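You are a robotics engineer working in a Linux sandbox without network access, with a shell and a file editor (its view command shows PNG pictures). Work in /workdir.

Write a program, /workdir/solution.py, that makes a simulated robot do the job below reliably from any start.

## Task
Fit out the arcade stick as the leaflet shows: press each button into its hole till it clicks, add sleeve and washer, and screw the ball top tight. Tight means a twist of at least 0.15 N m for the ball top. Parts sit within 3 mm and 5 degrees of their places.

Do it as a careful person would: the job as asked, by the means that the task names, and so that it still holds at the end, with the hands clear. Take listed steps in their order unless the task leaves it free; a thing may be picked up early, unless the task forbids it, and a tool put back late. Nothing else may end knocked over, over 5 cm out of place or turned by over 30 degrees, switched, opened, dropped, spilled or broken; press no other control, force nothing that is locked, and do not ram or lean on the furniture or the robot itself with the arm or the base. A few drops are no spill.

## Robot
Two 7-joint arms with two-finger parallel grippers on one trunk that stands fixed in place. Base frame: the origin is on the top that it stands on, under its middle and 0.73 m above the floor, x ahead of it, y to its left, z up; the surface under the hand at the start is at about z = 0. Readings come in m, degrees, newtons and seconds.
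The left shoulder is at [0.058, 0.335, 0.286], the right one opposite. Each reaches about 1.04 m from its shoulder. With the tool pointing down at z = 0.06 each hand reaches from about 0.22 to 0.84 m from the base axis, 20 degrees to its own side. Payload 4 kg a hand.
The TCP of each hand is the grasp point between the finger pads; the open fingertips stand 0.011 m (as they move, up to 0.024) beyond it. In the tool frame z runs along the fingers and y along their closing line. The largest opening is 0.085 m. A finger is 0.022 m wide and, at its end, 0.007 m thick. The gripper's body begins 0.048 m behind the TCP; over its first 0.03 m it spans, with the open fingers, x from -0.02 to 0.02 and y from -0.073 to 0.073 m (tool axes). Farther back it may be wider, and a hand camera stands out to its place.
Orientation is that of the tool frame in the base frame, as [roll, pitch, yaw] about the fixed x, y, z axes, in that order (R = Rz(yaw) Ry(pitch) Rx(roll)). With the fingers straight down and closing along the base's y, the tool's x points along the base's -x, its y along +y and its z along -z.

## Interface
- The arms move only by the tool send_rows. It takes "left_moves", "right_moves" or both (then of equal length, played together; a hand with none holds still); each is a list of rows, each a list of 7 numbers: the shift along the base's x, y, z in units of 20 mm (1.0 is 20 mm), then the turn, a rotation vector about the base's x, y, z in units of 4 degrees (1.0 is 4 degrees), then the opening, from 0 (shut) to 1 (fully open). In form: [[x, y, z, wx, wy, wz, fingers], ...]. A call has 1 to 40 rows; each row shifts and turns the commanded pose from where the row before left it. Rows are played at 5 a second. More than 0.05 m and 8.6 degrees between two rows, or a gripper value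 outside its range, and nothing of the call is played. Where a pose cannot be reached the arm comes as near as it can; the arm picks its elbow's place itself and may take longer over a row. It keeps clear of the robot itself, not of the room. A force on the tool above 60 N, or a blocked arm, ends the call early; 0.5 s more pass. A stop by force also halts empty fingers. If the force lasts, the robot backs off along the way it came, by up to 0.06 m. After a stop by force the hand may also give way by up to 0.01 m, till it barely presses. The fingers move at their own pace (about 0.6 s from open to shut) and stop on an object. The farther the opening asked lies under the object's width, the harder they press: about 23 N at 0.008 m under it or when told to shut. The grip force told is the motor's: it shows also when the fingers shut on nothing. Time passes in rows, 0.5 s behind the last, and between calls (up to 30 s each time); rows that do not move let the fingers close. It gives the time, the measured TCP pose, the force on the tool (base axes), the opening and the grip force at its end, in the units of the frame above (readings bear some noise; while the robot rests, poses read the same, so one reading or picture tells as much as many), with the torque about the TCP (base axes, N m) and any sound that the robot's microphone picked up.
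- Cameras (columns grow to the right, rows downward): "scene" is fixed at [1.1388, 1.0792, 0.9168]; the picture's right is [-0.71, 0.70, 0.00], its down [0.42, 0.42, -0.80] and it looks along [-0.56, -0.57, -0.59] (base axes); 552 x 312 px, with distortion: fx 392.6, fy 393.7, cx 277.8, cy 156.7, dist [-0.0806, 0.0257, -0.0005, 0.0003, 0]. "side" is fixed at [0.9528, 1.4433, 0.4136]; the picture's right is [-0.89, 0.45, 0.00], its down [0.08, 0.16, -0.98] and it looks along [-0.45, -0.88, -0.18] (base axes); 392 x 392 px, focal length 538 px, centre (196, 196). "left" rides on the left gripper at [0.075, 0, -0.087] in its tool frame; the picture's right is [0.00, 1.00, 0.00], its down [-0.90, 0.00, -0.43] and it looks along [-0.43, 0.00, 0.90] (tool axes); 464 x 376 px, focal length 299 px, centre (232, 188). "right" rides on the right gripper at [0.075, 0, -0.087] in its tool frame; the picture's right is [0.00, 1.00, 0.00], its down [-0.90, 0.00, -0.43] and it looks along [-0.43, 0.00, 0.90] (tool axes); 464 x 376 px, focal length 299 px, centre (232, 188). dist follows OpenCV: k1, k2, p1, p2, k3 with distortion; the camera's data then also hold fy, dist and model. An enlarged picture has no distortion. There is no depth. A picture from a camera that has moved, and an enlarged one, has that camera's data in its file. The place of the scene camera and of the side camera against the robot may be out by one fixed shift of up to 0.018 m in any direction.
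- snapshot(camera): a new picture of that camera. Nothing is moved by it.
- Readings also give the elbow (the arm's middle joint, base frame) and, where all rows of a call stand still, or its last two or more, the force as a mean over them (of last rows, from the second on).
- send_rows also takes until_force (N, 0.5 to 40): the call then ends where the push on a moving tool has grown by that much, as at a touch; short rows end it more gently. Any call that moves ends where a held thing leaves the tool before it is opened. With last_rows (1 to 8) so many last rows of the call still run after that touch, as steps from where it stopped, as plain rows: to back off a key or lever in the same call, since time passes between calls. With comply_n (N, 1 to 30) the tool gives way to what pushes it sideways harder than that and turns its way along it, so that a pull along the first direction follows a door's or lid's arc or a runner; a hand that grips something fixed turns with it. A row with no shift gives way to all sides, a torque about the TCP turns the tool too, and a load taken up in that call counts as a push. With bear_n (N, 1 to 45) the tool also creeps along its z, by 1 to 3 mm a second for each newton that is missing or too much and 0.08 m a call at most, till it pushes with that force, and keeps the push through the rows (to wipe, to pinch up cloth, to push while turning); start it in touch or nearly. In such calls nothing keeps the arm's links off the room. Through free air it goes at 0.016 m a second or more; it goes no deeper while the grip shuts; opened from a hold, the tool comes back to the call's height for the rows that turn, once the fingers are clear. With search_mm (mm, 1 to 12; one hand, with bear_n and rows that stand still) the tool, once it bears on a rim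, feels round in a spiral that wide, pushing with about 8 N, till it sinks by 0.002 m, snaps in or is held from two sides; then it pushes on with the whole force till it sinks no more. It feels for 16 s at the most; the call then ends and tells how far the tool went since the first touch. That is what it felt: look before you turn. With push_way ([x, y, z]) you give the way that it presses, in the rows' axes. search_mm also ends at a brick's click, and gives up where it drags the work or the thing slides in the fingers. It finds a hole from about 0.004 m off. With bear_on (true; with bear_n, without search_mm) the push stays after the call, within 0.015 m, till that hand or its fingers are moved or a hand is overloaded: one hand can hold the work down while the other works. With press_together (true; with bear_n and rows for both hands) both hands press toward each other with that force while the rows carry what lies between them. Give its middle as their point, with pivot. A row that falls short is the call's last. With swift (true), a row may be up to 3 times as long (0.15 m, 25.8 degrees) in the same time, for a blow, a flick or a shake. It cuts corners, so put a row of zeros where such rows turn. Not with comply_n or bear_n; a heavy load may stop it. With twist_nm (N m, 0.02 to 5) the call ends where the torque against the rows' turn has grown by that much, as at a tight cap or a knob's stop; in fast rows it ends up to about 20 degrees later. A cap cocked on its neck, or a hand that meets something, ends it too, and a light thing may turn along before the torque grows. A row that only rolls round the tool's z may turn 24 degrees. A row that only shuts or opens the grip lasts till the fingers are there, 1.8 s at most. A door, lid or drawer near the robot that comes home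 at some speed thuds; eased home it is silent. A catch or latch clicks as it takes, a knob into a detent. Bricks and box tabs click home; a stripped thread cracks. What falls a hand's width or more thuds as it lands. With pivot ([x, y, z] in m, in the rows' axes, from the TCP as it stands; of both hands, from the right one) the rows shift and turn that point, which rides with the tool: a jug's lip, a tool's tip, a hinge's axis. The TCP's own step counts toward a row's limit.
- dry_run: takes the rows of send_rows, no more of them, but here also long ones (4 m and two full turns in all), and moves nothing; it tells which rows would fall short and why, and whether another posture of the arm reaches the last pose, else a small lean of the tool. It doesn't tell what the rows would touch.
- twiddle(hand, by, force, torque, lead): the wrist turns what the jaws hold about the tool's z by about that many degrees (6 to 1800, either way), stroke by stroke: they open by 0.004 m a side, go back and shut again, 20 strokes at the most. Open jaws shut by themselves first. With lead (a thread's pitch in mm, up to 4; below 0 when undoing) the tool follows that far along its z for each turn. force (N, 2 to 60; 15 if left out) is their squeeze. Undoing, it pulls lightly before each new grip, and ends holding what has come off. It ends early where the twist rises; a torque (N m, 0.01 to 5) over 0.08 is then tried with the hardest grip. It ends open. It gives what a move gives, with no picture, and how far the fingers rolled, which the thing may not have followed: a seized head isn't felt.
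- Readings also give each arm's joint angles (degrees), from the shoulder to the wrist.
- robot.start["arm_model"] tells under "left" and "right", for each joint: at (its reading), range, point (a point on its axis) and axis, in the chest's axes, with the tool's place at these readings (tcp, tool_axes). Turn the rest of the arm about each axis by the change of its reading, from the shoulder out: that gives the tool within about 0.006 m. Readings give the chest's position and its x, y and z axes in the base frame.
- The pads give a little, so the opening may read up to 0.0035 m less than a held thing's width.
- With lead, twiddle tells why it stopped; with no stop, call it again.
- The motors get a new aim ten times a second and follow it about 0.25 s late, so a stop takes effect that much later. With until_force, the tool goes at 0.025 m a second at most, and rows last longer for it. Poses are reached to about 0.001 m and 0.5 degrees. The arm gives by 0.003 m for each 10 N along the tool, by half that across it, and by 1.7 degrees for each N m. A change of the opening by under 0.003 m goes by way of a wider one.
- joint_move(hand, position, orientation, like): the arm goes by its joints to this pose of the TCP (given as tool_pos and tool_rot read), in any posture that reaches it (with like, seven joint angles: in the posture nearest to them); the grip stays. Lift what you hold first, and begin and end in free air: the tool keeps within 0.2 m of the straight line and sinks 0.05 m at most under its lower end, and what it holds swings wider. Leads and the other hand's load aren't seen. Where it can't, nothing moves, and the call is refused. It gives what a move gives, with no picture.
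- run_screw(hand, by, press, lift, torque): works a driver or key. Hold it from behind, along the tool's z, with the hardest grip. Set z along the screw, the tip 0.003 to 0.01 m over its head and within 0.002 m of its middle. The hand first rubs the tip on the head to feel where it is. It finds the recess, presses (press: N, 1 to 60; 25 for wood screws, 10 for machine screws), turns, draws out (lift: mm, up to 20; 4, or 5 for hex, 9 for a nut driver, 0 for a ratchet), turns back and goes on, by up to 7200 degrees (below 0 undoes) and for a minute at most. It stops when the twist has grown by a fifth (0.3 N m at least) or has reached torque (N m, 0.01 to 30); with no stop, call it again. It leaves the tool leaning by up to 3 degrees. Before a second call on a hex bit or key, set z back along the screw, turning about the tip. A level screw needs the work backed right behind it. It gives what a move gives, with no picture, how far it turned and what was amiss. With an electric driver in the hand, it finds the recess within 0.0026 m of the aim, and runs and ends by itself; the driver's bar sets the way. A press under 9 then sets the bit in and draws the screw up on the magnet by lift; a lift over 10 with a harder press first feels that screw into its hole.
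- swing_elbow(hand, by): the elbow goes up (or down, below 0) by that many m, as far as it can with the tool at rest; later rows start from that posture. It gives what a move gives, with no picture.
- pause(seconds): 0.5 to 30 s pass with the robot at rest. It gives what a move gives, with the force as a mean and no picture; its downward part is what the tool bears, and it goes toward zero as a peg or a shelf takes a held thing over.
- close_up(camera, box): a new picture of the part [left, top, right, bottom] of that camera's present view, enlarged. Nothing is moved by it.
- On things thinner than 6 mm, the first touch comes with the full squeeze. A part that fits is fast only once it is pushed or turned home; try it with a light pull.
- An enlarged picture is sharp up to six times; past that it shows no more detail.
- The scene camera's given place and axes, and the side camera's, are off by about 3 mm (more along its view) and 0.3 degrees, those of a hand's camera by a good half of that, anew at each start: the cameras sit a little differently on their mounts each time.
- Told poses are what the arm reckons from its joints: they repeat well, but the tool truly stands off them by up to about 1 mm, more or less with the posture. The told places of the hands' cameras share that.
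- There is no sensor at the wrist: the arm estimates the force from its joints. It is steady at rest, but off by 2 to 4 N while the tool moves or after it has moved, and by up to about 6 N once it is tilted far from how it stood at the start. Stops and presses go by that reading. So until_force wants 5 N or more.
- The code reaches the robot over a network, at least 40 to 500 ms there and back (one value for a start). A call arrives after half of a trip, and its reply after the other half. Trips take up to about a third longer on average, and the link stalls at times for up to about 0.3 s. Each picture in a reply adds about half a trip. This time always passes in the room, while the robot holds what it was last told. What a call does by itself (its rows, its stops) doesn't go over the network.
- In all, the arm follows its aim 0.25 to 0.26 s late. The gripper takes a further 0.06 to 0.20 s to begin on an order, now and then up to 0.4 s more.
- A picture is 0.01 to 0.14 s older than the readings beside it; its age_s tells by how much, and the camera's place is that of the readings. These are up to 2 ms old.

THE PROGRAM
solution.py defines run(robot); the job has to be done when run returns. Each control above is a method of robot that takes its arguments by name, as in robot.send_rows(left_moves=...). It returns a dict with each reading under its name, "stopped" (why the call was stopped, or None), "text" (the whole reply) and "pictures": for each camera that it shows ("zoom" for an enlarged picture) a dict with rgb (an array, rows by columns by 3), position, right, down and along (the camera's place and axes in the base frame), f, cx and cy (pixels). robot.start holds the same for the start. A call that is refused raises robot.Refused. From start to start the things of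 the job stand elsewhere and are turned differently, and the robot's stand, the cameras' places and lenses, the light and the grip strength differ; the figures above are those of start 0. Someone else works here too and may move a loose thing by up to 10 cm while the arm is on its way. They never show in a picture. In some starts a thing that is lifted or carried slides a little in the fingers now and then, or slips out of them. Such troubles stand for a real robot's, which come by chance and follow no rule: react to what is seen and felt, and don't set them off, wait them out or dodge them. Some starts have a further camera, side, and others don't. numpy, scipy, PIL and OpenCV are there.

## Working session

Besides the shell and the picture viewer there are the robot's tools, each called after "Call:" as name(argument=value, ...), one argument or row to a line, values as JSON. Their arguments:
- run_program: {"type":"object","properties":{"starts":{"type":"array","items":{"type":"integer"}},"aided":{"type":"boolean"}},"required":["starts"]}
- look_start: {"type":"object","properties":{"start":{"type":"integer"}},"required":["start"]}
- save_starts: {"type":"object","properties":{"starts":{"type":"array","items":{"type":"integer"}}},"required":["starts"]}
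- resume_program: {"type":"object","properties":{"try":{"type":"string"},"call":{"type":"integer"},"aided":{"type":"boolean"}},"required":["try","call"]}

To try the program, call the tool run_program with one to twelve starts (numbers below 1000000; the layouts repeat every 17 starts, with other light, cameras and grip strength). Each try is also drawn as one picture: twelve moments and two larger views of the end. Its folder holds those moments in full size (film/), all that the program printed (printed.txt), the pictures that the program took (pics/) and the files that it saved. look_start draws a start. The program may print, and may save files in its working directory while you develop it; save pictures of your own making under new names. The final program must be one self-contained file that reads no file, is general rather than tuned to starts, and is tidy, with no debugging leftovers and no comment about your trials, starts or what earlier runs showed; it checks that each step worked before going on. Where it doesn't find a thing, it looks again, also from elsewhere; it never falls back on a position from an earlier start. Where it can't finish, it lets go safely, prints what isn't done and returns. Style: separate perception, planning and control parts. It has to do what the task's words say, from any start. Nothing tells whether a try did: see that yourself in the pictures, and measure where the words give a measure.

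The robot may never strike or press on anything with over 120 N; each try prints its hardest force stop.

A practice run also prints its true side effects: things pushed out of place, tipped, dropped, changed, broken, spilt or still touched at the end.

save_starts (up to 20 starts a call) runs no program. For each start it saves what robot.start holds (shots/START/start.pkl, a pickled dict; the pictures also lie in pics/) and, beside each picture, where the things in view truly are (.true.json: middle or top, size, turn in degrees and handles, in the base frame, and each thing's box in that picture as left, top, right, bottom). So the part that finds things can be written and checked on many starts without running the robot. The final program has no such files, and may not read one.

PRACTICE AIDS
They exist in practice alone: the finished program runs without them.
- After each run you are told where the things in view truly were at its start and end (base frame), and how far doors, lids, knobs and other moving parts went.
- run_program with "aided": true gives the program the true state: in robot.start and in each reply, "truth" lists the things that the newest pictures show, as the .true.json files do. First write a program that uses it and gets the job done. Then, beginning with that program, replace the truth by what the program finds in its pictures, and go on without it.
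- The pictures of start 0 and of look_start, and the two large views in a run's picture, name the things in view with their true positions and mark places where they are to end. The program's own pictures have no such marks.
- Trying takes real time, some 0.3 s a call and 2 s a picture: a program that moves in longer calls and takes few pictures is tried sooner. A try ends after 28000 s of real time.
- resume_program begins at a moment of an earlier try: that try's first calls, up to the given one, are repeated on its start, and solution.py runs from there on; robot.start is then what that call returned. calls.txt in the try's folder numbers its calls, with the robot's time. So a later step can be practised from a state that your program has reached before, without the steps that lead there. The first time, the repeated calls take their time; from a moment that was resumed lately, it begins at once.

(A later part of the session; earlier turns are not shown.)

```bash
cd /workdir && cat src/30_planning.py | sed -n 1,330p
```

```text
# ======================================================================================
# Planning
# ======================================================================================

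HOVER = 0.108           # the hand and its load travel above this height, which clears the things on the table
MAX_SLANT = 62          # degrees that the tool may point away from straight down
APPROACH_PLAY = 0.011   # how much wider than a part the fingers stand when they come for it
RELEASE_PLAY = 0.005    # and when they let go of it


@dataclass(frozen=True)
class Fitting:
    """Heights of a part's grip point over the panel on its way in."""
    entry: float        # where it first meets its hole or the shaft
    caught: float       # where it can no longer miss
    releases: tuple     # where it may be let go, the best first
    tilts: tuple = (0,)     # degrees by which it may be askew


BUTTON_FITTING = Fitting(0.0255, 0.0200, (0.007, 0.0105, 0.014, 0.018))
FITTINGS = {BIG_BUTTON: BUTTON_FITTING, START_BUTTON: BUTTON_FITTING,
            SLEEVE: Fitting(0.060, 0.046, (0.019, 0.027, 0.035)),
            WASHER: Fitting(0.036, 0.024, (0.007, 0.012, 0.018), tilts=(0, 6)),
            BALL: Fitting(0.051, 0.0485, (0.044,))}


def apply(R, v):
    return np.einsum("...ij,...j->...i", R, v)


class Chain:
    """Kinematics of one arm, for many postures at once."""
    SWIVELS = np.radians(np.arange(-100, 101, 20))

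    def __init__(self, model, chest):
        self.limits = np.radians(model["range"])
        self.points = chest.to_world(model["point"])
        self.axes = unit(model["axis"]) @ chest.R.T
        self.tcp = chest.to_world(model["tcp"])
        self.tool = chest.R @ Rotation.from_matrix(np.transpose(model["tool_axes"])).as_matrix()
        straight = self.forward(-np.radians(model["at"])[None])
        self.tcp, self.tool, self.points, self.axes = (x[0] for x in straight)
        self.signs = np.sign([a[2] if i % 2 == 0 else a[1] for i, a in enumerate(self.axes)])
        self.shoulder = self.points[1]

    def forward(self, q):
        """TCP, tool axes, joint points and joint axes of the postures q."""
        R, t = np.tile(np.eye(3), (len(q), 1, 1)), np.zeros((len(q), 3))
        points, axes = [], []
        for i in range(7):
            points.append(R @ self.points[i] + t)
            axes.append(R @ self.axes[i])
            R = R @ spin(self.axes[i], q[:, i])
            t = points[-1] - R @ self.points[i]
        return R @ self.tcp + t, R @ self.tool, np.stack(points, 1), np.stack(axes, 1)

    def pose(self, q):
        p, R, _, _ = self.forward(q[None])
        return Pose(p[0], R[0])

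    def track(self, q, p, R, steps=4):
        """Takes the postures q to the poses (p, R) by least joint motion; tells which arrive."""
        for step in range(steps + 1):
            tcp, tool, points, axes = self.forward(q)
            twist = 0.5 * np.cross(tool, R, axis=1).sum(2)
            error = np.concatenate([p - tcp, 0.3 * twist], 1)
            if step < steps:
                J = np.concatenate([np.cross(axes, tcp[:, None] - points), 0.3 * axes], 2)
                normal = J.transpose(0, 2, 1) @ J + 2e-5 * np.eye(6)
                dq = (J @ np.linalg.solve(normal, error[..., None]))[..., 0]
                q = q + dq * np.minimum(1, 0.4 / (np.abs(dq).max(1, keepdims=True) + 1e-9))
        return q, length(error) < 5e-4

    def slack(self, q):
        """Degrees left to the nearest joint limit; a stretched elbow and a wound-up shoulder count as limits."""
        room = np.degrees(np.minimum(q - self.limits[:, 0], self.limits[:, 1] - q))
        bend = np.degrees(q[:, 3])
        room[:, 3] = np.minimum(bend - 14, 3 * (np.degrees(self.limits[3, 1]) - bend))
        winding = np.degrees(q[:, [0, 2]] @ self.signs[[0, 2]])
        return np.minimum(room.min(1), 175 - np.abs(winding))

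    def solve(self, p, R):
        """Postures that reach the poses (p, R), and for each the number of its pose."""
        upper, fore = np.diff(self.points[[1, 3, 5], 2])
        reach = p - R[:, :, 2] * (self.tcp[2] - self.points[5, 2]) - self.shoulder
        index = np.repeat(np.flatnonzero((length(reach) > 0.22) & (length(reach) < upper + fore)),
                          len(self.SWIVELS))
        if not len(index):
            return np.zeros((0, 7)), index
        swivel = np.resize(self.SWIVELS, len(index))[:, None]
        span, n = length(reach[index])[:, None], unit(reach[index])
        side = unit(np.cross(UP, n))
        out = np.cos(swivel) * np.cross(n, side) + np.sin(swivel) * side
        along = (upper ** 2 - fore ** 2 + span ** 2) / (2 * span)
        z = (along * n + np.sqrt(np.maximum(upper ** 2 - along ** 2, 0)) * out) / upper
        y = np.cross(out, n)
        arm = np.stack([np.cross(y, z), y, z], 2)
        bend = np.arccos(np.clip((span[:, 0] ** 2 - upper ** 2 - fore ** 2) / (2 * upper * fore), -1, 1))
        wrist = (arm @ spin([0.0, 1.0, 0.0], bend)).transpose(0, 2, 1) @ R[index] @ self.tool.T
        q = np.concatenate([np.column_stack([self._zyz(arm, a), bend, self._zyz(wrist, b)])
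                            for a in (1, -1) for b in (1, -1)]) * self.signs
        index = np.tile(index, 4)
        keep = self.slack(q) > -10
        q, arrived = self.track(q[keep], p[index[keep]], R[index[keep]], 3)
        good = arrived & (self.slack(q) > 3)
        return q[good], index[keep][good]

    @staticmethod
    def _zyz(M, sign):
        return np.column_stack([np.arctan2(sign * M[:, 1, 2], sign * M[:, 0, 2]),
                                sign * np.arccos(np.clip(M[:, 2, 2], -1, 1)),
                                np.arctan2(sign * M[:, 2, 1], -sign * M[:, 2, 0])])

    def links(self, q):
        """Shoulder, elbow, wrist, the root of the gripper, the TCP and the camera of each posture."""
        tcp, tool, points, _ = self.forward(q)
        return np.stack([points[:, 1], points[:, 3], points[:, 5], tcp - 0.11 * tool[:, :, 2], tcp,
                         tcp + tool @ np.array([0.07, 0.0, -0.12])], 1)

    @cached_property
    def rest_postures(self):
        """Postures with the hand near the shoulder and well over the table."""
        azimuth, radius, height, yaw, pitch = (x.ravel() for x in np.meshgrid(
            np.sign(self.shoulder[1]) * np.arange(-60, 121, 20), (0.2, 0.27, 0.35), (0.19, 0.26, 0.34),
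            (-90, 0, 90, 180), (0, 25)))
        p = self.shoulder * [1, 1, 0] + radius[:, None] * direction(azimuth, 0 * azimuth + 90).T + height[:, None] * UP
        q = self.solve(p, tool_axes(azimuth + yaw, pitch))[0]
        return q[self.slack(q) > 8]


def box_distance(local, low, high):
    d = np.maximum(low - local, local - high)
    return length(np.maximum(d, 0)) + np.minimum(d.max(-1), 0)


def cylinder_distance(points, base, axis, radius, bottom, top):
    offset = points - base
    h = offset @ axis
    out = np.sqrt(np.maximum(np.einsum("...i,...i", offset, offset) - h * h, 0)) - radius
    over = np.maximum(bottom - h, h - top)
    return np.hypot(np.maximum(out, 0), np.maximum(over, 0)) + np.minimum(np.maximum(out, over), 0)


def segment_distance(points, a, b):
    t = np.clip(np.sum((points - a) * (b - a), -1) / np.sum((b - a) ** 2, -1), 0, 1)
    return length(points - a - t[..., None] * (b - a))


def outside_hull(spots, corners):
    """How far spots (x, y) lie outside the convex hull of others; below 0 inside."""
    hull = cv2.convexHull(np.array(corners, np.float32))[:, 0].astype(float)
    outward = unit(np.roll(hull, -1, 0) - hull)[:, ::-1] * [1, -1]
    return (spots @ outward.T - np.sum(hull * outward, 1)).max(-1)


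def part_distance(points, part):
    if part.shape is BALL:
        return length(points - part.centre) - BALL.radius
    return np.min([cylinder_distance(points, part.centre, part.axis, max(a[0], b[0]), a[1], b[1])
                   for a, b in part.shape.walls], 0)


def hand_spheres(gap):
    """Spheres (x, y, z, radius) that cover the gripper and its camera, in the tool frame."""
    y, z = gap / 2, tip_reach(gap)
    finger = [(x, y + dy, z - dz, 0.0) for x in (-FINGER_HALF_WIDTH, 0.0, FINGER_HALF_WIDTH)
              for dy, dz in ((0, 0), (0.007, 0), (0.0135, 0.007))]
    finger += [(x, y + 0.0065, z - dz, 0.007) for x in (-0.005, 0.005) for dz in (0.016, 0.026, 0.036)]
    finger += [(0, y + 0.015, z - 0.055, 0.02), (0, (y + 0.065) / 2, -0.05, 0.023), (0, 0.054, -0.078, 0.023)]
    finger = np.array(finger)
    body = [(0, 0, -0.075, 0.03), (0, 0, -0.115, 0.04), (0, 0, -0.155, 0.042), (-0.04, 0, -0.1, 0.026),
            (0.079, 0, -0.1, 0.028), (0.05, 0, -0.115, 0.016),
            (0.06, -0.028, -0.153, 0.024), (0.06, 0.028, -0.153, 0.024)]
    return np.concatenate([finger, finger * [1, -1, 1, 1], body])


def load_spheres(held):
    """Spheres that cover a held part, in the tool frame."""
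    shape = held.shape
    if shape in (BALL, WASHER):
        return np.array([[*held.centre, shape.radius]])
    heights = np.linspace(shape.bottom + 0.6 * shape.radius, shape.top - 0.5 * shape.radius, 3)
    return np.array([[*(held.centre + h * held.axis), 1.15 * shape.radius] for h in heights])


def place_spheres(p, R, spheres):
    return p[:, None] + np.einsum("nij,kj->nki", R, spheres[:, :3])


def lowest_point(p, R, spheres):
    return (place_spheres(p, R, spheres)[..., 2] - spheres[:, 3]).min(1)


@dataclass
class Obstacles:
    """Distance to all that one arm must not touch. Things known only roughly are padded."""
    world: World
    own: Chain
    other_links: np.ndarray
    parts: list
    floor: float = MAT_THICKNESS
    cloth_give: float = 0.0     # how far the hand may brush into the cloth

    def without(self, part):
        return replace(self, parts=[p for p in self.parts
                                    if p.kind != part.kind or length(p.centre - part.centre) > 0.012])

    def with_floor(self, height):
        return replace(self, floor=height)

    def robot(self, points):
        """The post between the arms and the other arm."""
        a = self.other_links
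        found = [cylinder_distance(points, np.zeros(3), UP, 0.051, 0.0, 0.09),
                 box_distance(points, np.array([-0.11, -0.036, 0.075]), np.array([0.074, 0.036, 0.125])),
                 segment_distance(points, np.array([0.0, 0.0, 0.11]), np.array([-0.24, 0.0, 1.05])) - 0.05,
                 segment_distance(points, a[0] * [1, 1, 0], a[0]) - 0.07,
                 segment_distance(points, a[0], a[1]) - 0.085, segment_distance(points, a[1], a[2]) - 0.08,
                 segment_distance(points, a[2], a[3]) - 0.075, segment_distance(points, a[3], a[4]) - 0.095,
                 length(points - a[5]) - 0.08]
        return np.min(found, 0)

    def room(self, points):
        """The table, the leaflet's stand, the wall with its shelf behind it, and the next workplace."""
        found = points[..., 2] - self.floor
        if self.world.leaflet is None:
            return found
        local = self.world.leaflet.to_local(points)
        slope = unit(LEAFLET_TOP)
        sheet = local[..., 2] * slope[1] - local[..., 1] * slope[2]
        stand = np.max([sheet, np.abs(local[..., 0]) - LEAFLET_HALF_WIDTH, local[..., 2] - LEAFLET_TOP[2]], 0)
        shelf = box_distance(local, np.array([-9, -0.04, 0.63]), np.array([9, 9, 9]))
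        brackets = box_distance(local, np.array([-9, 0.14, 0.5]), np.array([9, 9, 9]))
        neighbour = box_distance(local, np.array([0.7, -9, -9]), np.array([9, 9, 0.28]))
        return np.min([found, stand - 0.008, 0.175 - local[..., 1], shelf, brackets, neighbour], 0)

    def things(self, points):
        """The case with its shaft and the parts; beyond 0.06 m the distance to a part is not told."""
        world, found = self.world, np.full(points.shape[:-1], np.inf)
        if world.case is not None:
            local = world.case.to_local(points)
            found = np.minimum(box_distance(local, np.r_[-CASE_HALF, -PANEL_HEIGHT], np.r_[CASE_HALF, 0]),
                               cylinder_distance(local, np.r_[RINGS[STICK, :2], 0], UP, 0.0045, 0, STUD_TOP))
        for part in self.parts:
            near = (np.abs(points - part.centre) < 0.1).all(-1)
            found[near] = np.minimum(found[near], part_distance(points[near], part))
        return found

    def clearance(self, points, radii):
        """Least distance from each row of spheres to anything."""
        found = np.min([self.robot(points), self.room(points), self.things(points),
                        self.world.cloth.distance(points) + self.cloth_give], 0)
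        return (found - radii).min(-1)

    def hand_clearance(self, p, R, spheres):
        points = place_spheres(p, R, spheres)
        column = segment_distance(points, self.own.shoulder * [1, 1, 0], self.own.shoulder) - 0.062
        return np.minimum(self.clearance(points, spheres[:, 3]), (column - spheres[:, 3]).min(-1))

    def arm_clearance(self, q):
        links = self.own.links(q)
        points = np.concatenate([links[:, [i]] + t[:, None] * (links[:, [i + 1]] - links[:, [i]])
                                 for i, t in enumerate((np.linspace(0.3, 1, 6), np.linspace(0.2, 1, 5),
                                                        np.array([0.25, 0.5])))], 1)
        found = np.minimum(self.robot(points), self.room(points))
        found = np.minimum(found, points[..., 2] - 0.1)
        return np.minimum(found.min(1) - 0.048, segment_distance(links[:, 5], links[:, 0], links[:, 1]) - 0.095)

    def posture_clearance(self, q, spheres):
        p, R, _, _ = self.own.forward(q)
        return np.minimum(self.hand_clearance(p, R, spheres), self.arm_clearance(q))


@dataclass
class Reach:
    """A way to bring the tool to a pose: the posture over it, from where it goes straight in."""
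    cost: float
    hover: np.ndarray
    pose: Pose
    clearance: float
    index: int      # of the pose among those offered


def travel_time(a, b):
    return np.degrees(np.abs(a - b)).max(-1) / 20


def rank_reaches(obstacles, q_now, p, R, back, spheres, cost=0.0, need=0.001, count=6):
    """The best ways to reach one of the poses (p, R), each from a hover at p + back."""
    if not len(p):
        return []
    chain = obstacles.own
    back, cost = np.broadcast_to(back, p.shape), np.broadcast_to(cost, len(p))
    clear = obstacles.hand_clearance(p, R, spheres)
    index = np.flatnonzero(clear > need)
    if back.any():
        for share in (0.15, 0.35, 0.65, 1.0):
            index = index[obstacles.hand_clearance(p[index] + share * back[index], R[index], spheres) > need]
    cost = cost + 150 * np.maximum(0.012 - clear, 0)
    index = index[np.argsort(cost[index], kind="stable")]
    for batch in np.array_split(index, max(1, len(index) // 150)):
        hover, which = chain.solve(p[batch] + back[batch], R[batch])
        which = batch[which]
        if not len(which):
            continue
        q, arrived = chain.track(hover, p[which], R[which])
        slack = np.minimum(chain.slack(hover), chain.slack(q))
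        room = np.minimum(obstacles.arm_clearance(hover), obstacles.arm_clearance(q))
        elbow = chain.links(q)[:, 1, 2]
        wrist = np.degrees(np.minimum(np.abs(q[:, 5]), np.abs(hover[:, 5])))
        total = (cost[which] + 0.25 * travel_time(hover, q_now) + 0.15 * np.maximum(18 - slack, 0)
                 + 40 * np.maximum(0.05 - room, 0) + 3 * np.maximum(0.58 - elbow, 0)
                 + 0.08 * np.maximum(20 - wrist, 0) + 0.5 * travel_time(hover, q))
        good = np.flatnonzero(arrived & (slack > 4) & (room > 0.004))
        good = good[np.argsort(total[good])]
        good = good[np.sort(np.unique(which[good], return_index=True)[1])][:count]
        if len(good):
            return [Reach(total[k], hover[k], Pose(p[i], R[i]), clear[i], i) for k, i in zip(good, which[good])]
    return []


def tool_axes(yaw, pitch):
    """Fingers down, the camera looking toward yaw, then tipped that way by pitch (degrees)."""
    return spin(UP, np.radians(yaw)) @ spin([0.0, 1.0, 0.0], -np.radians(pitch)) @ np.diag([-1.0, 1.0, -1.0])


def plan_route(obstacles, start, goal, spheres, rng):
    """Postures that lead from start to goal along straight lines in joint space, or None."""
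    chain = obstacles.own
    ends = np.array([start, goal])
```

```bash
cd /workdir && cat src/30_planning.py | sed -n 330,630p
```

```text
    ends = np.array([start, goal])
    at_ends = obstacles.posture_clearance(ends, spheres)
    end_p, end_R, _, _ = chain.forward(ends)

    def is_free(a, b):
        q = np.linspace(a, b, 3 + int(np.degrees(np.abs(a - b)).max() / 1.5))
        p = chain.forward(q)[0]
        if p[:, 2].min() < min(p[0, 2], p[-1, 2]) - 0.04 or segment_distance(p, p[0], p[-1] + 1e-6).max() > 0.17:
            return False
        need = np.min([np.full(len(q), 0.014)] + [at_ends[k] - 0.002 + 0.03 * np.abs(q - ends[k]).max(1)
                                                  for k in (0, 1)], 0)
        return (obstacles.posture_clearance(q, spheres) > need).all()

    if is_free(start, goal):
        return [goal]
    rises = np.repeat([0.03, 0.06, 0.1, 0.16], 2)
    lifted, arrived = chain.track(np.tile(ends, (4, 1)), np.tile(end_p, (4, 1)) + rises[:, None] * UP,
                                  np.tile(end_R, (4, 1, 1)), 6)
    nodes = np.concatenate([ends, lifted[arrived & (chain.slack(lifted) > 2)]])
    between = np.linspace(start, goal, 7)[1:-1]
    raised, arrived = chain.track(between, chain.forward(between)[0] * [1, 1, 0] + (end_p[:, 2].max() + 0.03) * UP,
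                                  chain.forward(between)[1], 6)
    nodes = np.concatenate([nodes, between, raised[arrived & (chain.slack(raised) > 2)]])
    blocked = {(0, 1)}
    free = set()
    for spread in (0.0, 0.25, 0.5, 0.9):
        if spread:
            extra = start + rng.random((250, 1)) * (goal - start) + rng.normal(0, spread, (250, 7))
            extra = extra[(chain.slack(extra) > 5) & (chain.forward(extra)[1][:, 2, 2] < -0.3)]
            nodes = np.concatenate([nodes, extra[obstacles.posture_clearance(extra, spheres) > 0.025][:30]])
        usable = np.r_[True, True, obstacles.posture_clearance(nodes[2:], spheres) > min(0.014, at_ends.min())]
        cost = (travel_time(nodes[:, None], nodes[None]) + 1.2) * np.outer(usable, usable)
        cost += 3 * chain.forward(nodes)[0][:, 2] * (cost > 0)
        for _ in range(120):
            for i, j in blocked:
                cost[i, j] = cost[j, i] = 0
            distance, previous = dijkstra(cost, indices=0, return_predecessors=True)
            if not np.isfinite(distance[1]):
                break
            path = [1]
            while path[0] != 0:
                path.insert(0, previous[path[0]])
            for edge in zip(path, path[1:]):
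                if edge not in free and not is_free(nodes[edge[0]], nodes[edge[1]]):
                    blocked.add(edge)
                    break
                free.add(edge)
            else:
                return list(nodes[path[1:]])
    return None


def plan_views(obstacles, q_now, target, distances, spheres, slant=0.0, earlier=(), side=None):
    """Ways to aim the hand's camera at a point, about slant degrees off the vertical, unlike the earlier views.

    side is the direction from the point toward the camera's wanted place, if that matters.
    """
    yaw, pitch, distance = (x.ravel() for x in np.meshgrid(np.arange(0, 360, 20), np.arange(-26, 50, 12), distances))
    R = tool_axes(yaw, pitch)
    along = R @ CAMERA_AXES[2]
    p = target - along * distance[:, None] - R @ CAMERA_PLACE
    cost = 0.06 * np.abs(angle_between(along, -UP) - slant) + 15 * np.abs(distance - distances[0])
    if side is not None:
        cost = cost + 0.1 * angle_between(along[:, :2], -side[:2])
    for view in earlier:
        cost = cost + 0.08 * np.maximum(1.3 * slant - angle_between(along, view.axes[2]), 0)
        cost = cost + 0.04 * np.maximum(90 - angle_between(R[:, :, 1], view.axes[0]), 0)
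    return rank_reaches(obstacles.with_floor(HOVER - 0.025), q_now, p, R, np.zeros(3), spheres, cost, need=0.025)


def plan_parking(obstacles, q_now, work, other_shoulder):
    """Postures in which this arm is out of the other's way to the work, the best first; it stays if it may."""
    chain = obstacles.own
    q = np.concatenate([q_now[None], chain.rest_postures])
    links = chain.links(q)
    body = np.concatenate([links[:, 1:], (links[:, 1:] + links[:, :-1]) / 2], 1)[..., :2]
    apart = np.min([segment_distance(body, other_shoulder[:2], spot[:2]).min(1) for spot in work], 0)
    cost = 0.3 * travel_time(q, q_now) + 3 * length(links[:, 4] - links[0, 4]) - 25 * np.minimum(apart, 0.24)
    near = np.argsort(cost)[:2500]
    room = obstacles.with_floor(HOVER + 0.02).posture_clearance(q[near], hand_spheres(FULL_GAP))
    room[near == 0] = 0.07
    order = np.argsort(cost[near] - 20 * np.minimum(room, 0.07))
    return np.concatenate([q[near[order[room[order] > 0.02][:6]]], q[:1]])


def rise_to_hover(p, R, spheres):
    return np.maximum(HOVER - lowest_point(p, R, spheres), 0.045)[:, None]


def plain_grip(kind, lean):
    """A part as it sits in the fingers, in the tool frame, when the tool leans from its axis by some degrees."""
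    shape = SHAPES[kind]
    return Part(kind, (tip_reach(shape.width) - shape.bite) * UP, UP @ tool_axes(0, lean))


@dataclass
class Grasp:
    reach: Reach
    held: Part      # as it will sit in the fingers
    low: bool       # the fingertips have to go down to the floor
    widths: tuple   # the least and the most that the fingers may close on


def lies_flat(world, part):
    """Whether a part is the washer, with no room for the fingertips to reach under it."""
    return (part.shape is WASHER and part.tilt < 6
            and (world.over_case(part.centre) or part.lowest < world.floor_under(part) + 0.005))


def plan_flat_grasps(obstacles, q_now, washer, noise):
    """Ways to set both fingertips down beside a washer that lies flat."""
    R = washer.frame.R @ tool_axes(np.arange(0, 360, 10), 0)
    held = Part(washer.kind, (tip_reach(WASHER.width) - WASHER.top) * UP, -UP)
    p, spheres = washer.centre - R @ held.centre + 0.002 * UP, hand_spheres(WASHER.width + APPROACH_PLAY)
    reaches = rank_reaches(obstacles.with_floor(-0.02), q_now, p, R, UP * rise_to_hover(p, R, spheres), spheres,
                           noise(len(p)), need=0.0012)
    return [Grasp(r, held, True, (WASHER.width,) * 2) for r in reaches]


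def plan_grasps(obstacles, q_now, part, lean, noise):
    """Ways to grip a part with the tool leaning from its axis; noise(n) gives n costs that vary the choice."""
    if lies_flat(obstacles.world, part):
        return [] if lean else plan_flat_grasps(obstacles, q_now, part, noise)
    shape, floor = part.shape, obstacles.world.floor_under(part)
    R = part.frame.R @ tool_axes(np.arange(0, 360, 10), lean)
    R = R[(angle_between(R[:, :, 2], -UP) < MAX_SLANT) & (np.abs(R[:, 2, 1]) < 0.37)]
    p = part.centre - R[:, :, 2] * (tip_reach(shape.width) - shape.bite)
    spheres = np.concatenate([hand_spheres(shape.width + APPROACH_PLAY), hand_spheres(shape.width)[:9]])
    padded = spheres + np.outer(spheres[:, 3] > 0.01, [0, 0, 0, 0.004])
    rise = np.maximum(floor + 0.002 - lowest_point(p, R, padded), 0)
    p = p + rise[:, None] * (UP - R[:, :, 1] * R[:, 2, 1:2]) / (1 - R[:, 2, 1:2] ** 2)
    grip = np.einsum("nji,nj->ni", R, part.centre - p + 0.0016 * UP * (rise[:, None] > 0))
    keep = (grip[:, 2] < tip_reach(shape.width) + 0.0005 * (shape is SLEEVE) - 0.0004) & (np.abs(grip[:, 0]) < 0.008)
    p, R, rise, grip = (np.concatenate([x[keep]] * 2) for x in (p, R, rise, grip))
    slanted = np.arange(len(p)) >= len(p) / 2
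    way = np.where(slanted[:, None], R[:, :, 2] / R[:, 2:, 2], UP)
    cost = 0.015 * angle_between(R[:, :, 2], -UP) + 3 * np.abs(R[:, 2, 1]) + 2 * slanted + noise(len(p))
    reaches = rank_reaches(obstacles.with_floor(-0.02), q_now, p, R, way * rise_to_hover(p, R, spheres),
                           hand_spheres(shape.width + APPROACH_PLAY), cost + 0.04 * abs(lean), need=0.0012)
    return [Grasp(r, Part(part.kind, grip[r.index], part.axis @ r.pose.R), rise[r.index] > 0, (shape.width,) * 2)
            for r in reaches]


def squared_up(held):
    """The closing fingers turn a part that lies roughly across them till it lies flat against their pads."""
    return held if held.shape is BALL or abs(held.axis[1]) > 0.6 else held.turned_to(unit(held.axis * [1, 0, 1]))


def plan_pinch(obstacles, q_now, part, can_follow, noise):
    """Ways to pinch a part from above whichever way it lies, only to get it out of a tight place."""
    shape, floor, cloth = part.shape, obstacles.world.floor_under(part), obstacles.world.cloth
    obstacles = replace(obstacles.without(part), floor=-0.02, cloth_give=0.04)
    widest = max(Part(part.kind, part.centre, direction(90, tilt)).span for tilt in range(0, 91, 5))
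    grasps = []
    for width, asides in ((shape.width + 0.002, (0, -5, 5, -10, 10)), (widest, (0, -6, 6))):
        heading = np.degrees(np.arctan2(part.axis[1], part.axis[0]))
        yaw, pitch, aside = (x.ravel() for x in np.meshgrid(heading + np.arange(0, 360, 10), (0, 18, -18, 36, -36),
                                                            asides))
        R = tool_axes(yaw, pitch)
        p = part.middle + R[:, :, 0] * aside[:, None] / 1000 - R[:, :, 2] * (tip_reach(shape.width) - 0.008)
        spheres = hand_spheres(width + APPROACH_PLAY)
        rise = floor + 0.002 - lowest_point(p, R, np.concatenate([spheres, hand_spheres(shape.width)]))
        p = p + np.maximum(rise, 0)[:, None] * UP
        oblique = np.abs(np.sin(2 * np.radians(angle_between(R[:, :, 1], part.axis)))) * (shape is not BALL)
        to_cloth = cloth.distance(place_spheres(p, R, spheres)) - spheres[:, 3]
        cost = (0.04 * np.abs(pitch) + 0.15 * np.abs(aside) + 4 * oblique + noise(len(p))
                + 500 * np.maximum(0.006 - to_cloth[:, spheres[:, 3] == 0].min(1), 0)
                + 150 * np.maximum(0.006 - to_cloth.min(1), 0))
        fits = np.flatnonzero([part.in_frame(Pose(part.centre, axes)).span <= width + 1e-4 for axes in R])
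        p, R, cost, rise = p[fits], R[fits], cost[fits], rise[fits]
        reaches = rank_reaches(obstacles, q_now, p, R, UP * rise_to_hover(p, R, spheres), spheres, cost, 0.0012)
        grasps += [Grasp(r, squared_up(part.in_frame(r.pose)), rise[r.index] > 0, (1.6 * shape.radius, width))
                   for r in reaches]
    grasps = sorted(grasps, key=lambda g: g.reach.cost)[:6]
    return grasps if grasps and can_follow(grasps[0].held, grasps[0].reach.hover) else []


def plan_pick(obstacles, q_now, part, max_lean, can_follow, noise):
    """The best grasps of a part among those after which can_follow(held, posture) finds a way on."""
    found = []
    for size in (x for x in (0, 10, 19, 29, 45, 57, 72, 87, 102, 117, 132) if x <= max_lean):
        for lean in {size, -size}:
            grasps = plan_grasps(obstacles, q_now, part, lean, noise)
            if grasps and can_follow(grasps[0].held, grasps[0].reach.hover):
                found += grasps
        if any(g.reach.clearance > 0.0035 and g.reach.cost < 8 for g in found):
            break
    return sorted(found, key=lambda g: g.reach.cost)[:6]


def blindness(world, p, R):
    """A cost for poses over the case from which the hand's camera sees few of the printed rings."""
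    rings = world.case.to_world(RINGS * [1, 1, 0])
    x = (np.einsum("nji,nkj->nki", R, rings - p[:, None]) - CAMERA_PLACE) @ CAMERA_AXES.T
    in_sight = (np.abs(x[..., 0]) < 0.7 * x[..., 2]) & (np.abs(x[..., 1] + 0.2 * x[..., 2]) < 0.4 * x[..., 2])
    return 0.3 * np.maximum(3 - in_sight.sum(1), 0)


def plan_carry(obstacles, q_now, held, centres, costs, frame, tilt, need, drawback):
    """Ways to bring the held part's grip point to one of the centres, its axis tilted from the frame's z.

    drawback(p, R) gives a further cost for each pose of the tool.
    """
    down = tool_axes(0, 0)
    R = np.concatenate([frame @ spin(UP, np.radians(np.arange(0, 360, 12)))
                        @ align(down @ held.axis, direction(azimuth, tilt)) @ down
                        for azimuth in ((0, 180) if tilt else (0,))])
    R = R[angle_between(R[:, :, 2], -UP) < MAX_SLANT]
    p = (np.reshape(centres, (-1, 1, 3)) - R @ held.centre).reshape(-1, 3)
    R, costs = np.tile(R, (len(centres), 1, 1)), np.repeat(costs, len(R))
    spheres = hand_spheres(held.span + RELEASE_PLAY)
    back = UP * rise_to_hover(p, R, np.concatenate([spheres, load_spheres(held)]))
    return rank_reaches(obstacles, q_now, p, R, back, spheres, costs + drawback(p, R), need)


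def plan_insertion(obstacles, q_now, held, step):
    if angle_between(held.axis, -UP) > held.shape.max_lean + 6:
        return []
    world, heights = obstacles.world, np.array(FITTINGS[held.shape].releases)
    for tilt in FITTINGS[held.shape].tilts:
        reaches = plan_carry(obstacles, q_now, held, [world.home(step, h).centre for h in heights],
                             250 * (heights - heights[0]), world.case.R, tilt, 0.002,
                             lambda p, R: blindness(world, p + 0.03 * UP, R))
        if reaches:
            return reaches
    return []


def pose_for(held, target, R):
    """The tool's pose, turned least from R, that puts the held part on the target."""
    askew = rotvec_of(align(R @ held.axis, target.axis))
    R = turn(unit(askew) * max(length(askew) - np.radians(FITTINGS[held.shape].tilts[-1]), 0)) @ R
    return Pose(target.centre - R @ held.centre, R)


def release_pose(obstacles, q_now, held, step, R):
    """The lowest pose on the way in at which the opened fingers touch nothing, or None."""
    for height in FITTINGS[held.shape].releases:
        pose = pose_for(held, obstacles.world.home(step, height), R)
        p, axes = pose.p[None], pose.R[None]
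        q, arrived = obstacles.own.track(q_now[None], p, axes, 6)
        if (obstacles.hand_clearance(p, axes, hand_spheres(held.shape.width + RELEASE_PLAY))[0] > 0.0012
                and arrived[0] and obstacles.own.slack(q)[0] > 2):
            return pose
    return None


def free_spots(obstacles, near, shoulders):
    """Level spots with room around them and in easy reach from one of the shoulders, and a cost for each."""
    world = obstacles.world
    spots = np.unique(np.round(np.reshape(world.level, (-1, 2)) / 0.002), axis=0) * 0.002
    spots = spots[outside_hull(spots, world.table) < 0.005]
    spots = np.concatenate([spots, [near[:2]]])
    points = np.column_stack([spots, np.full(len(spots), 0.02)])
    room = np.min([obstacles.things(points), world.cloth.distance(points) - 0.01, obstacles.robot(points) - 0.04], 0)
    strain = np.min([np.abs(length(spots - s[:2]) - 0.45) for s in shoulders], 0)
    cost = 4 * length(spots - near[:2]) + 60 * np.maximum(0.055 - room, 0) + 25 * np.maximum(strain - 0.15, 0)
    cost[-1] += 3
    chosen = []
    for k in np.argsort(cost):
        if room[k] > 0.022 and strain[k] < 0.26 and all(length(spots[k] - spots[j]) > 0.03 for j in chosen):
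            chosen.append(k)
    return spots[chosen[:14]], cost[chosen[:14]]


def plan_put_down(obstacles, q_now, held, shoulders, tilts, noise):
    """Ways to set the held part down at the first of the tilts that the grip allows, for an arm to take it again."""
    spots, costs = free_spots(obstacles, obstacles.own.pose(q_now).p, shoulders)

    def next_grasp(p, R):
        """A lying part is taken next with the hand leaning toward its head."""
        if not 0 < tilt < 135:
            return noise(len(p))
        axis = R @ held.axis
        then = tool_axes(np.degrees(np.arctan2(axis[:, 1], axis[:, 0])), -42)
        tcp = p + R @ held.centre - then[:, :, 2] * plain_grip(held.kind, 0).centre[2]
        room = obstacles.with_floor(-0.03).hand_clearance(tcp, then, hand_spheres(held.shape.width + APPROACH_PLAY))
        strain = np.min([np.abs(length((tcp - 0.29 * then[:, :, 2] - s)[:, :2]) - 0.48) for s in shoulders], 0)
        return 30 * np.maximum(strain - 0.12, 0) + 6 * ramp(room, 0.012, 0) + noise(len(p))

    for tilt in tilts:
        height = MAT_THICKNESS - Part(held.kind, np.zeros(3), direction(0, tilt)).lowest
        reaches = plan_carry(obstacles.with_floor(-0.005), q_now, held, np.c_[spots, np.full(len(spots), height)],
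                             costs + noise(len(costs)), np.eye(3), tilt, 0.005, next_grasp)
        if reaches:
            return reaches
    return []


def plan_press(obstacles, q_now, button):
    """Ways to set the shut fingertips on the middle of a button."""
    yaw, lean = (x.ravel() for x in np.meshgrid(np.arange(0, 360, 15), (0, 10, -10, 20, -20)))
    R = button.frame.R @ tool_axes(yaw, lean)
    low_edge = -np.sign(R[:, :, 0] @ button.axis) * 0.009 * (lean != 0)
    tips = np.column_stack([low_edge, 0 * low_edge, np.full(len(R), tip_reach(0))])
    p = button.centre + button.axis * button.shape.top - apply(R, tips)
    cost = 0.15 * np.abs(lean) + blindness(obstacles.world, p + 0.05 * UP, R)
    return rank_reaches(obstacles.without(button), q_now, p, R, 0.05 * UP, hand_spheres(0), cost)
```

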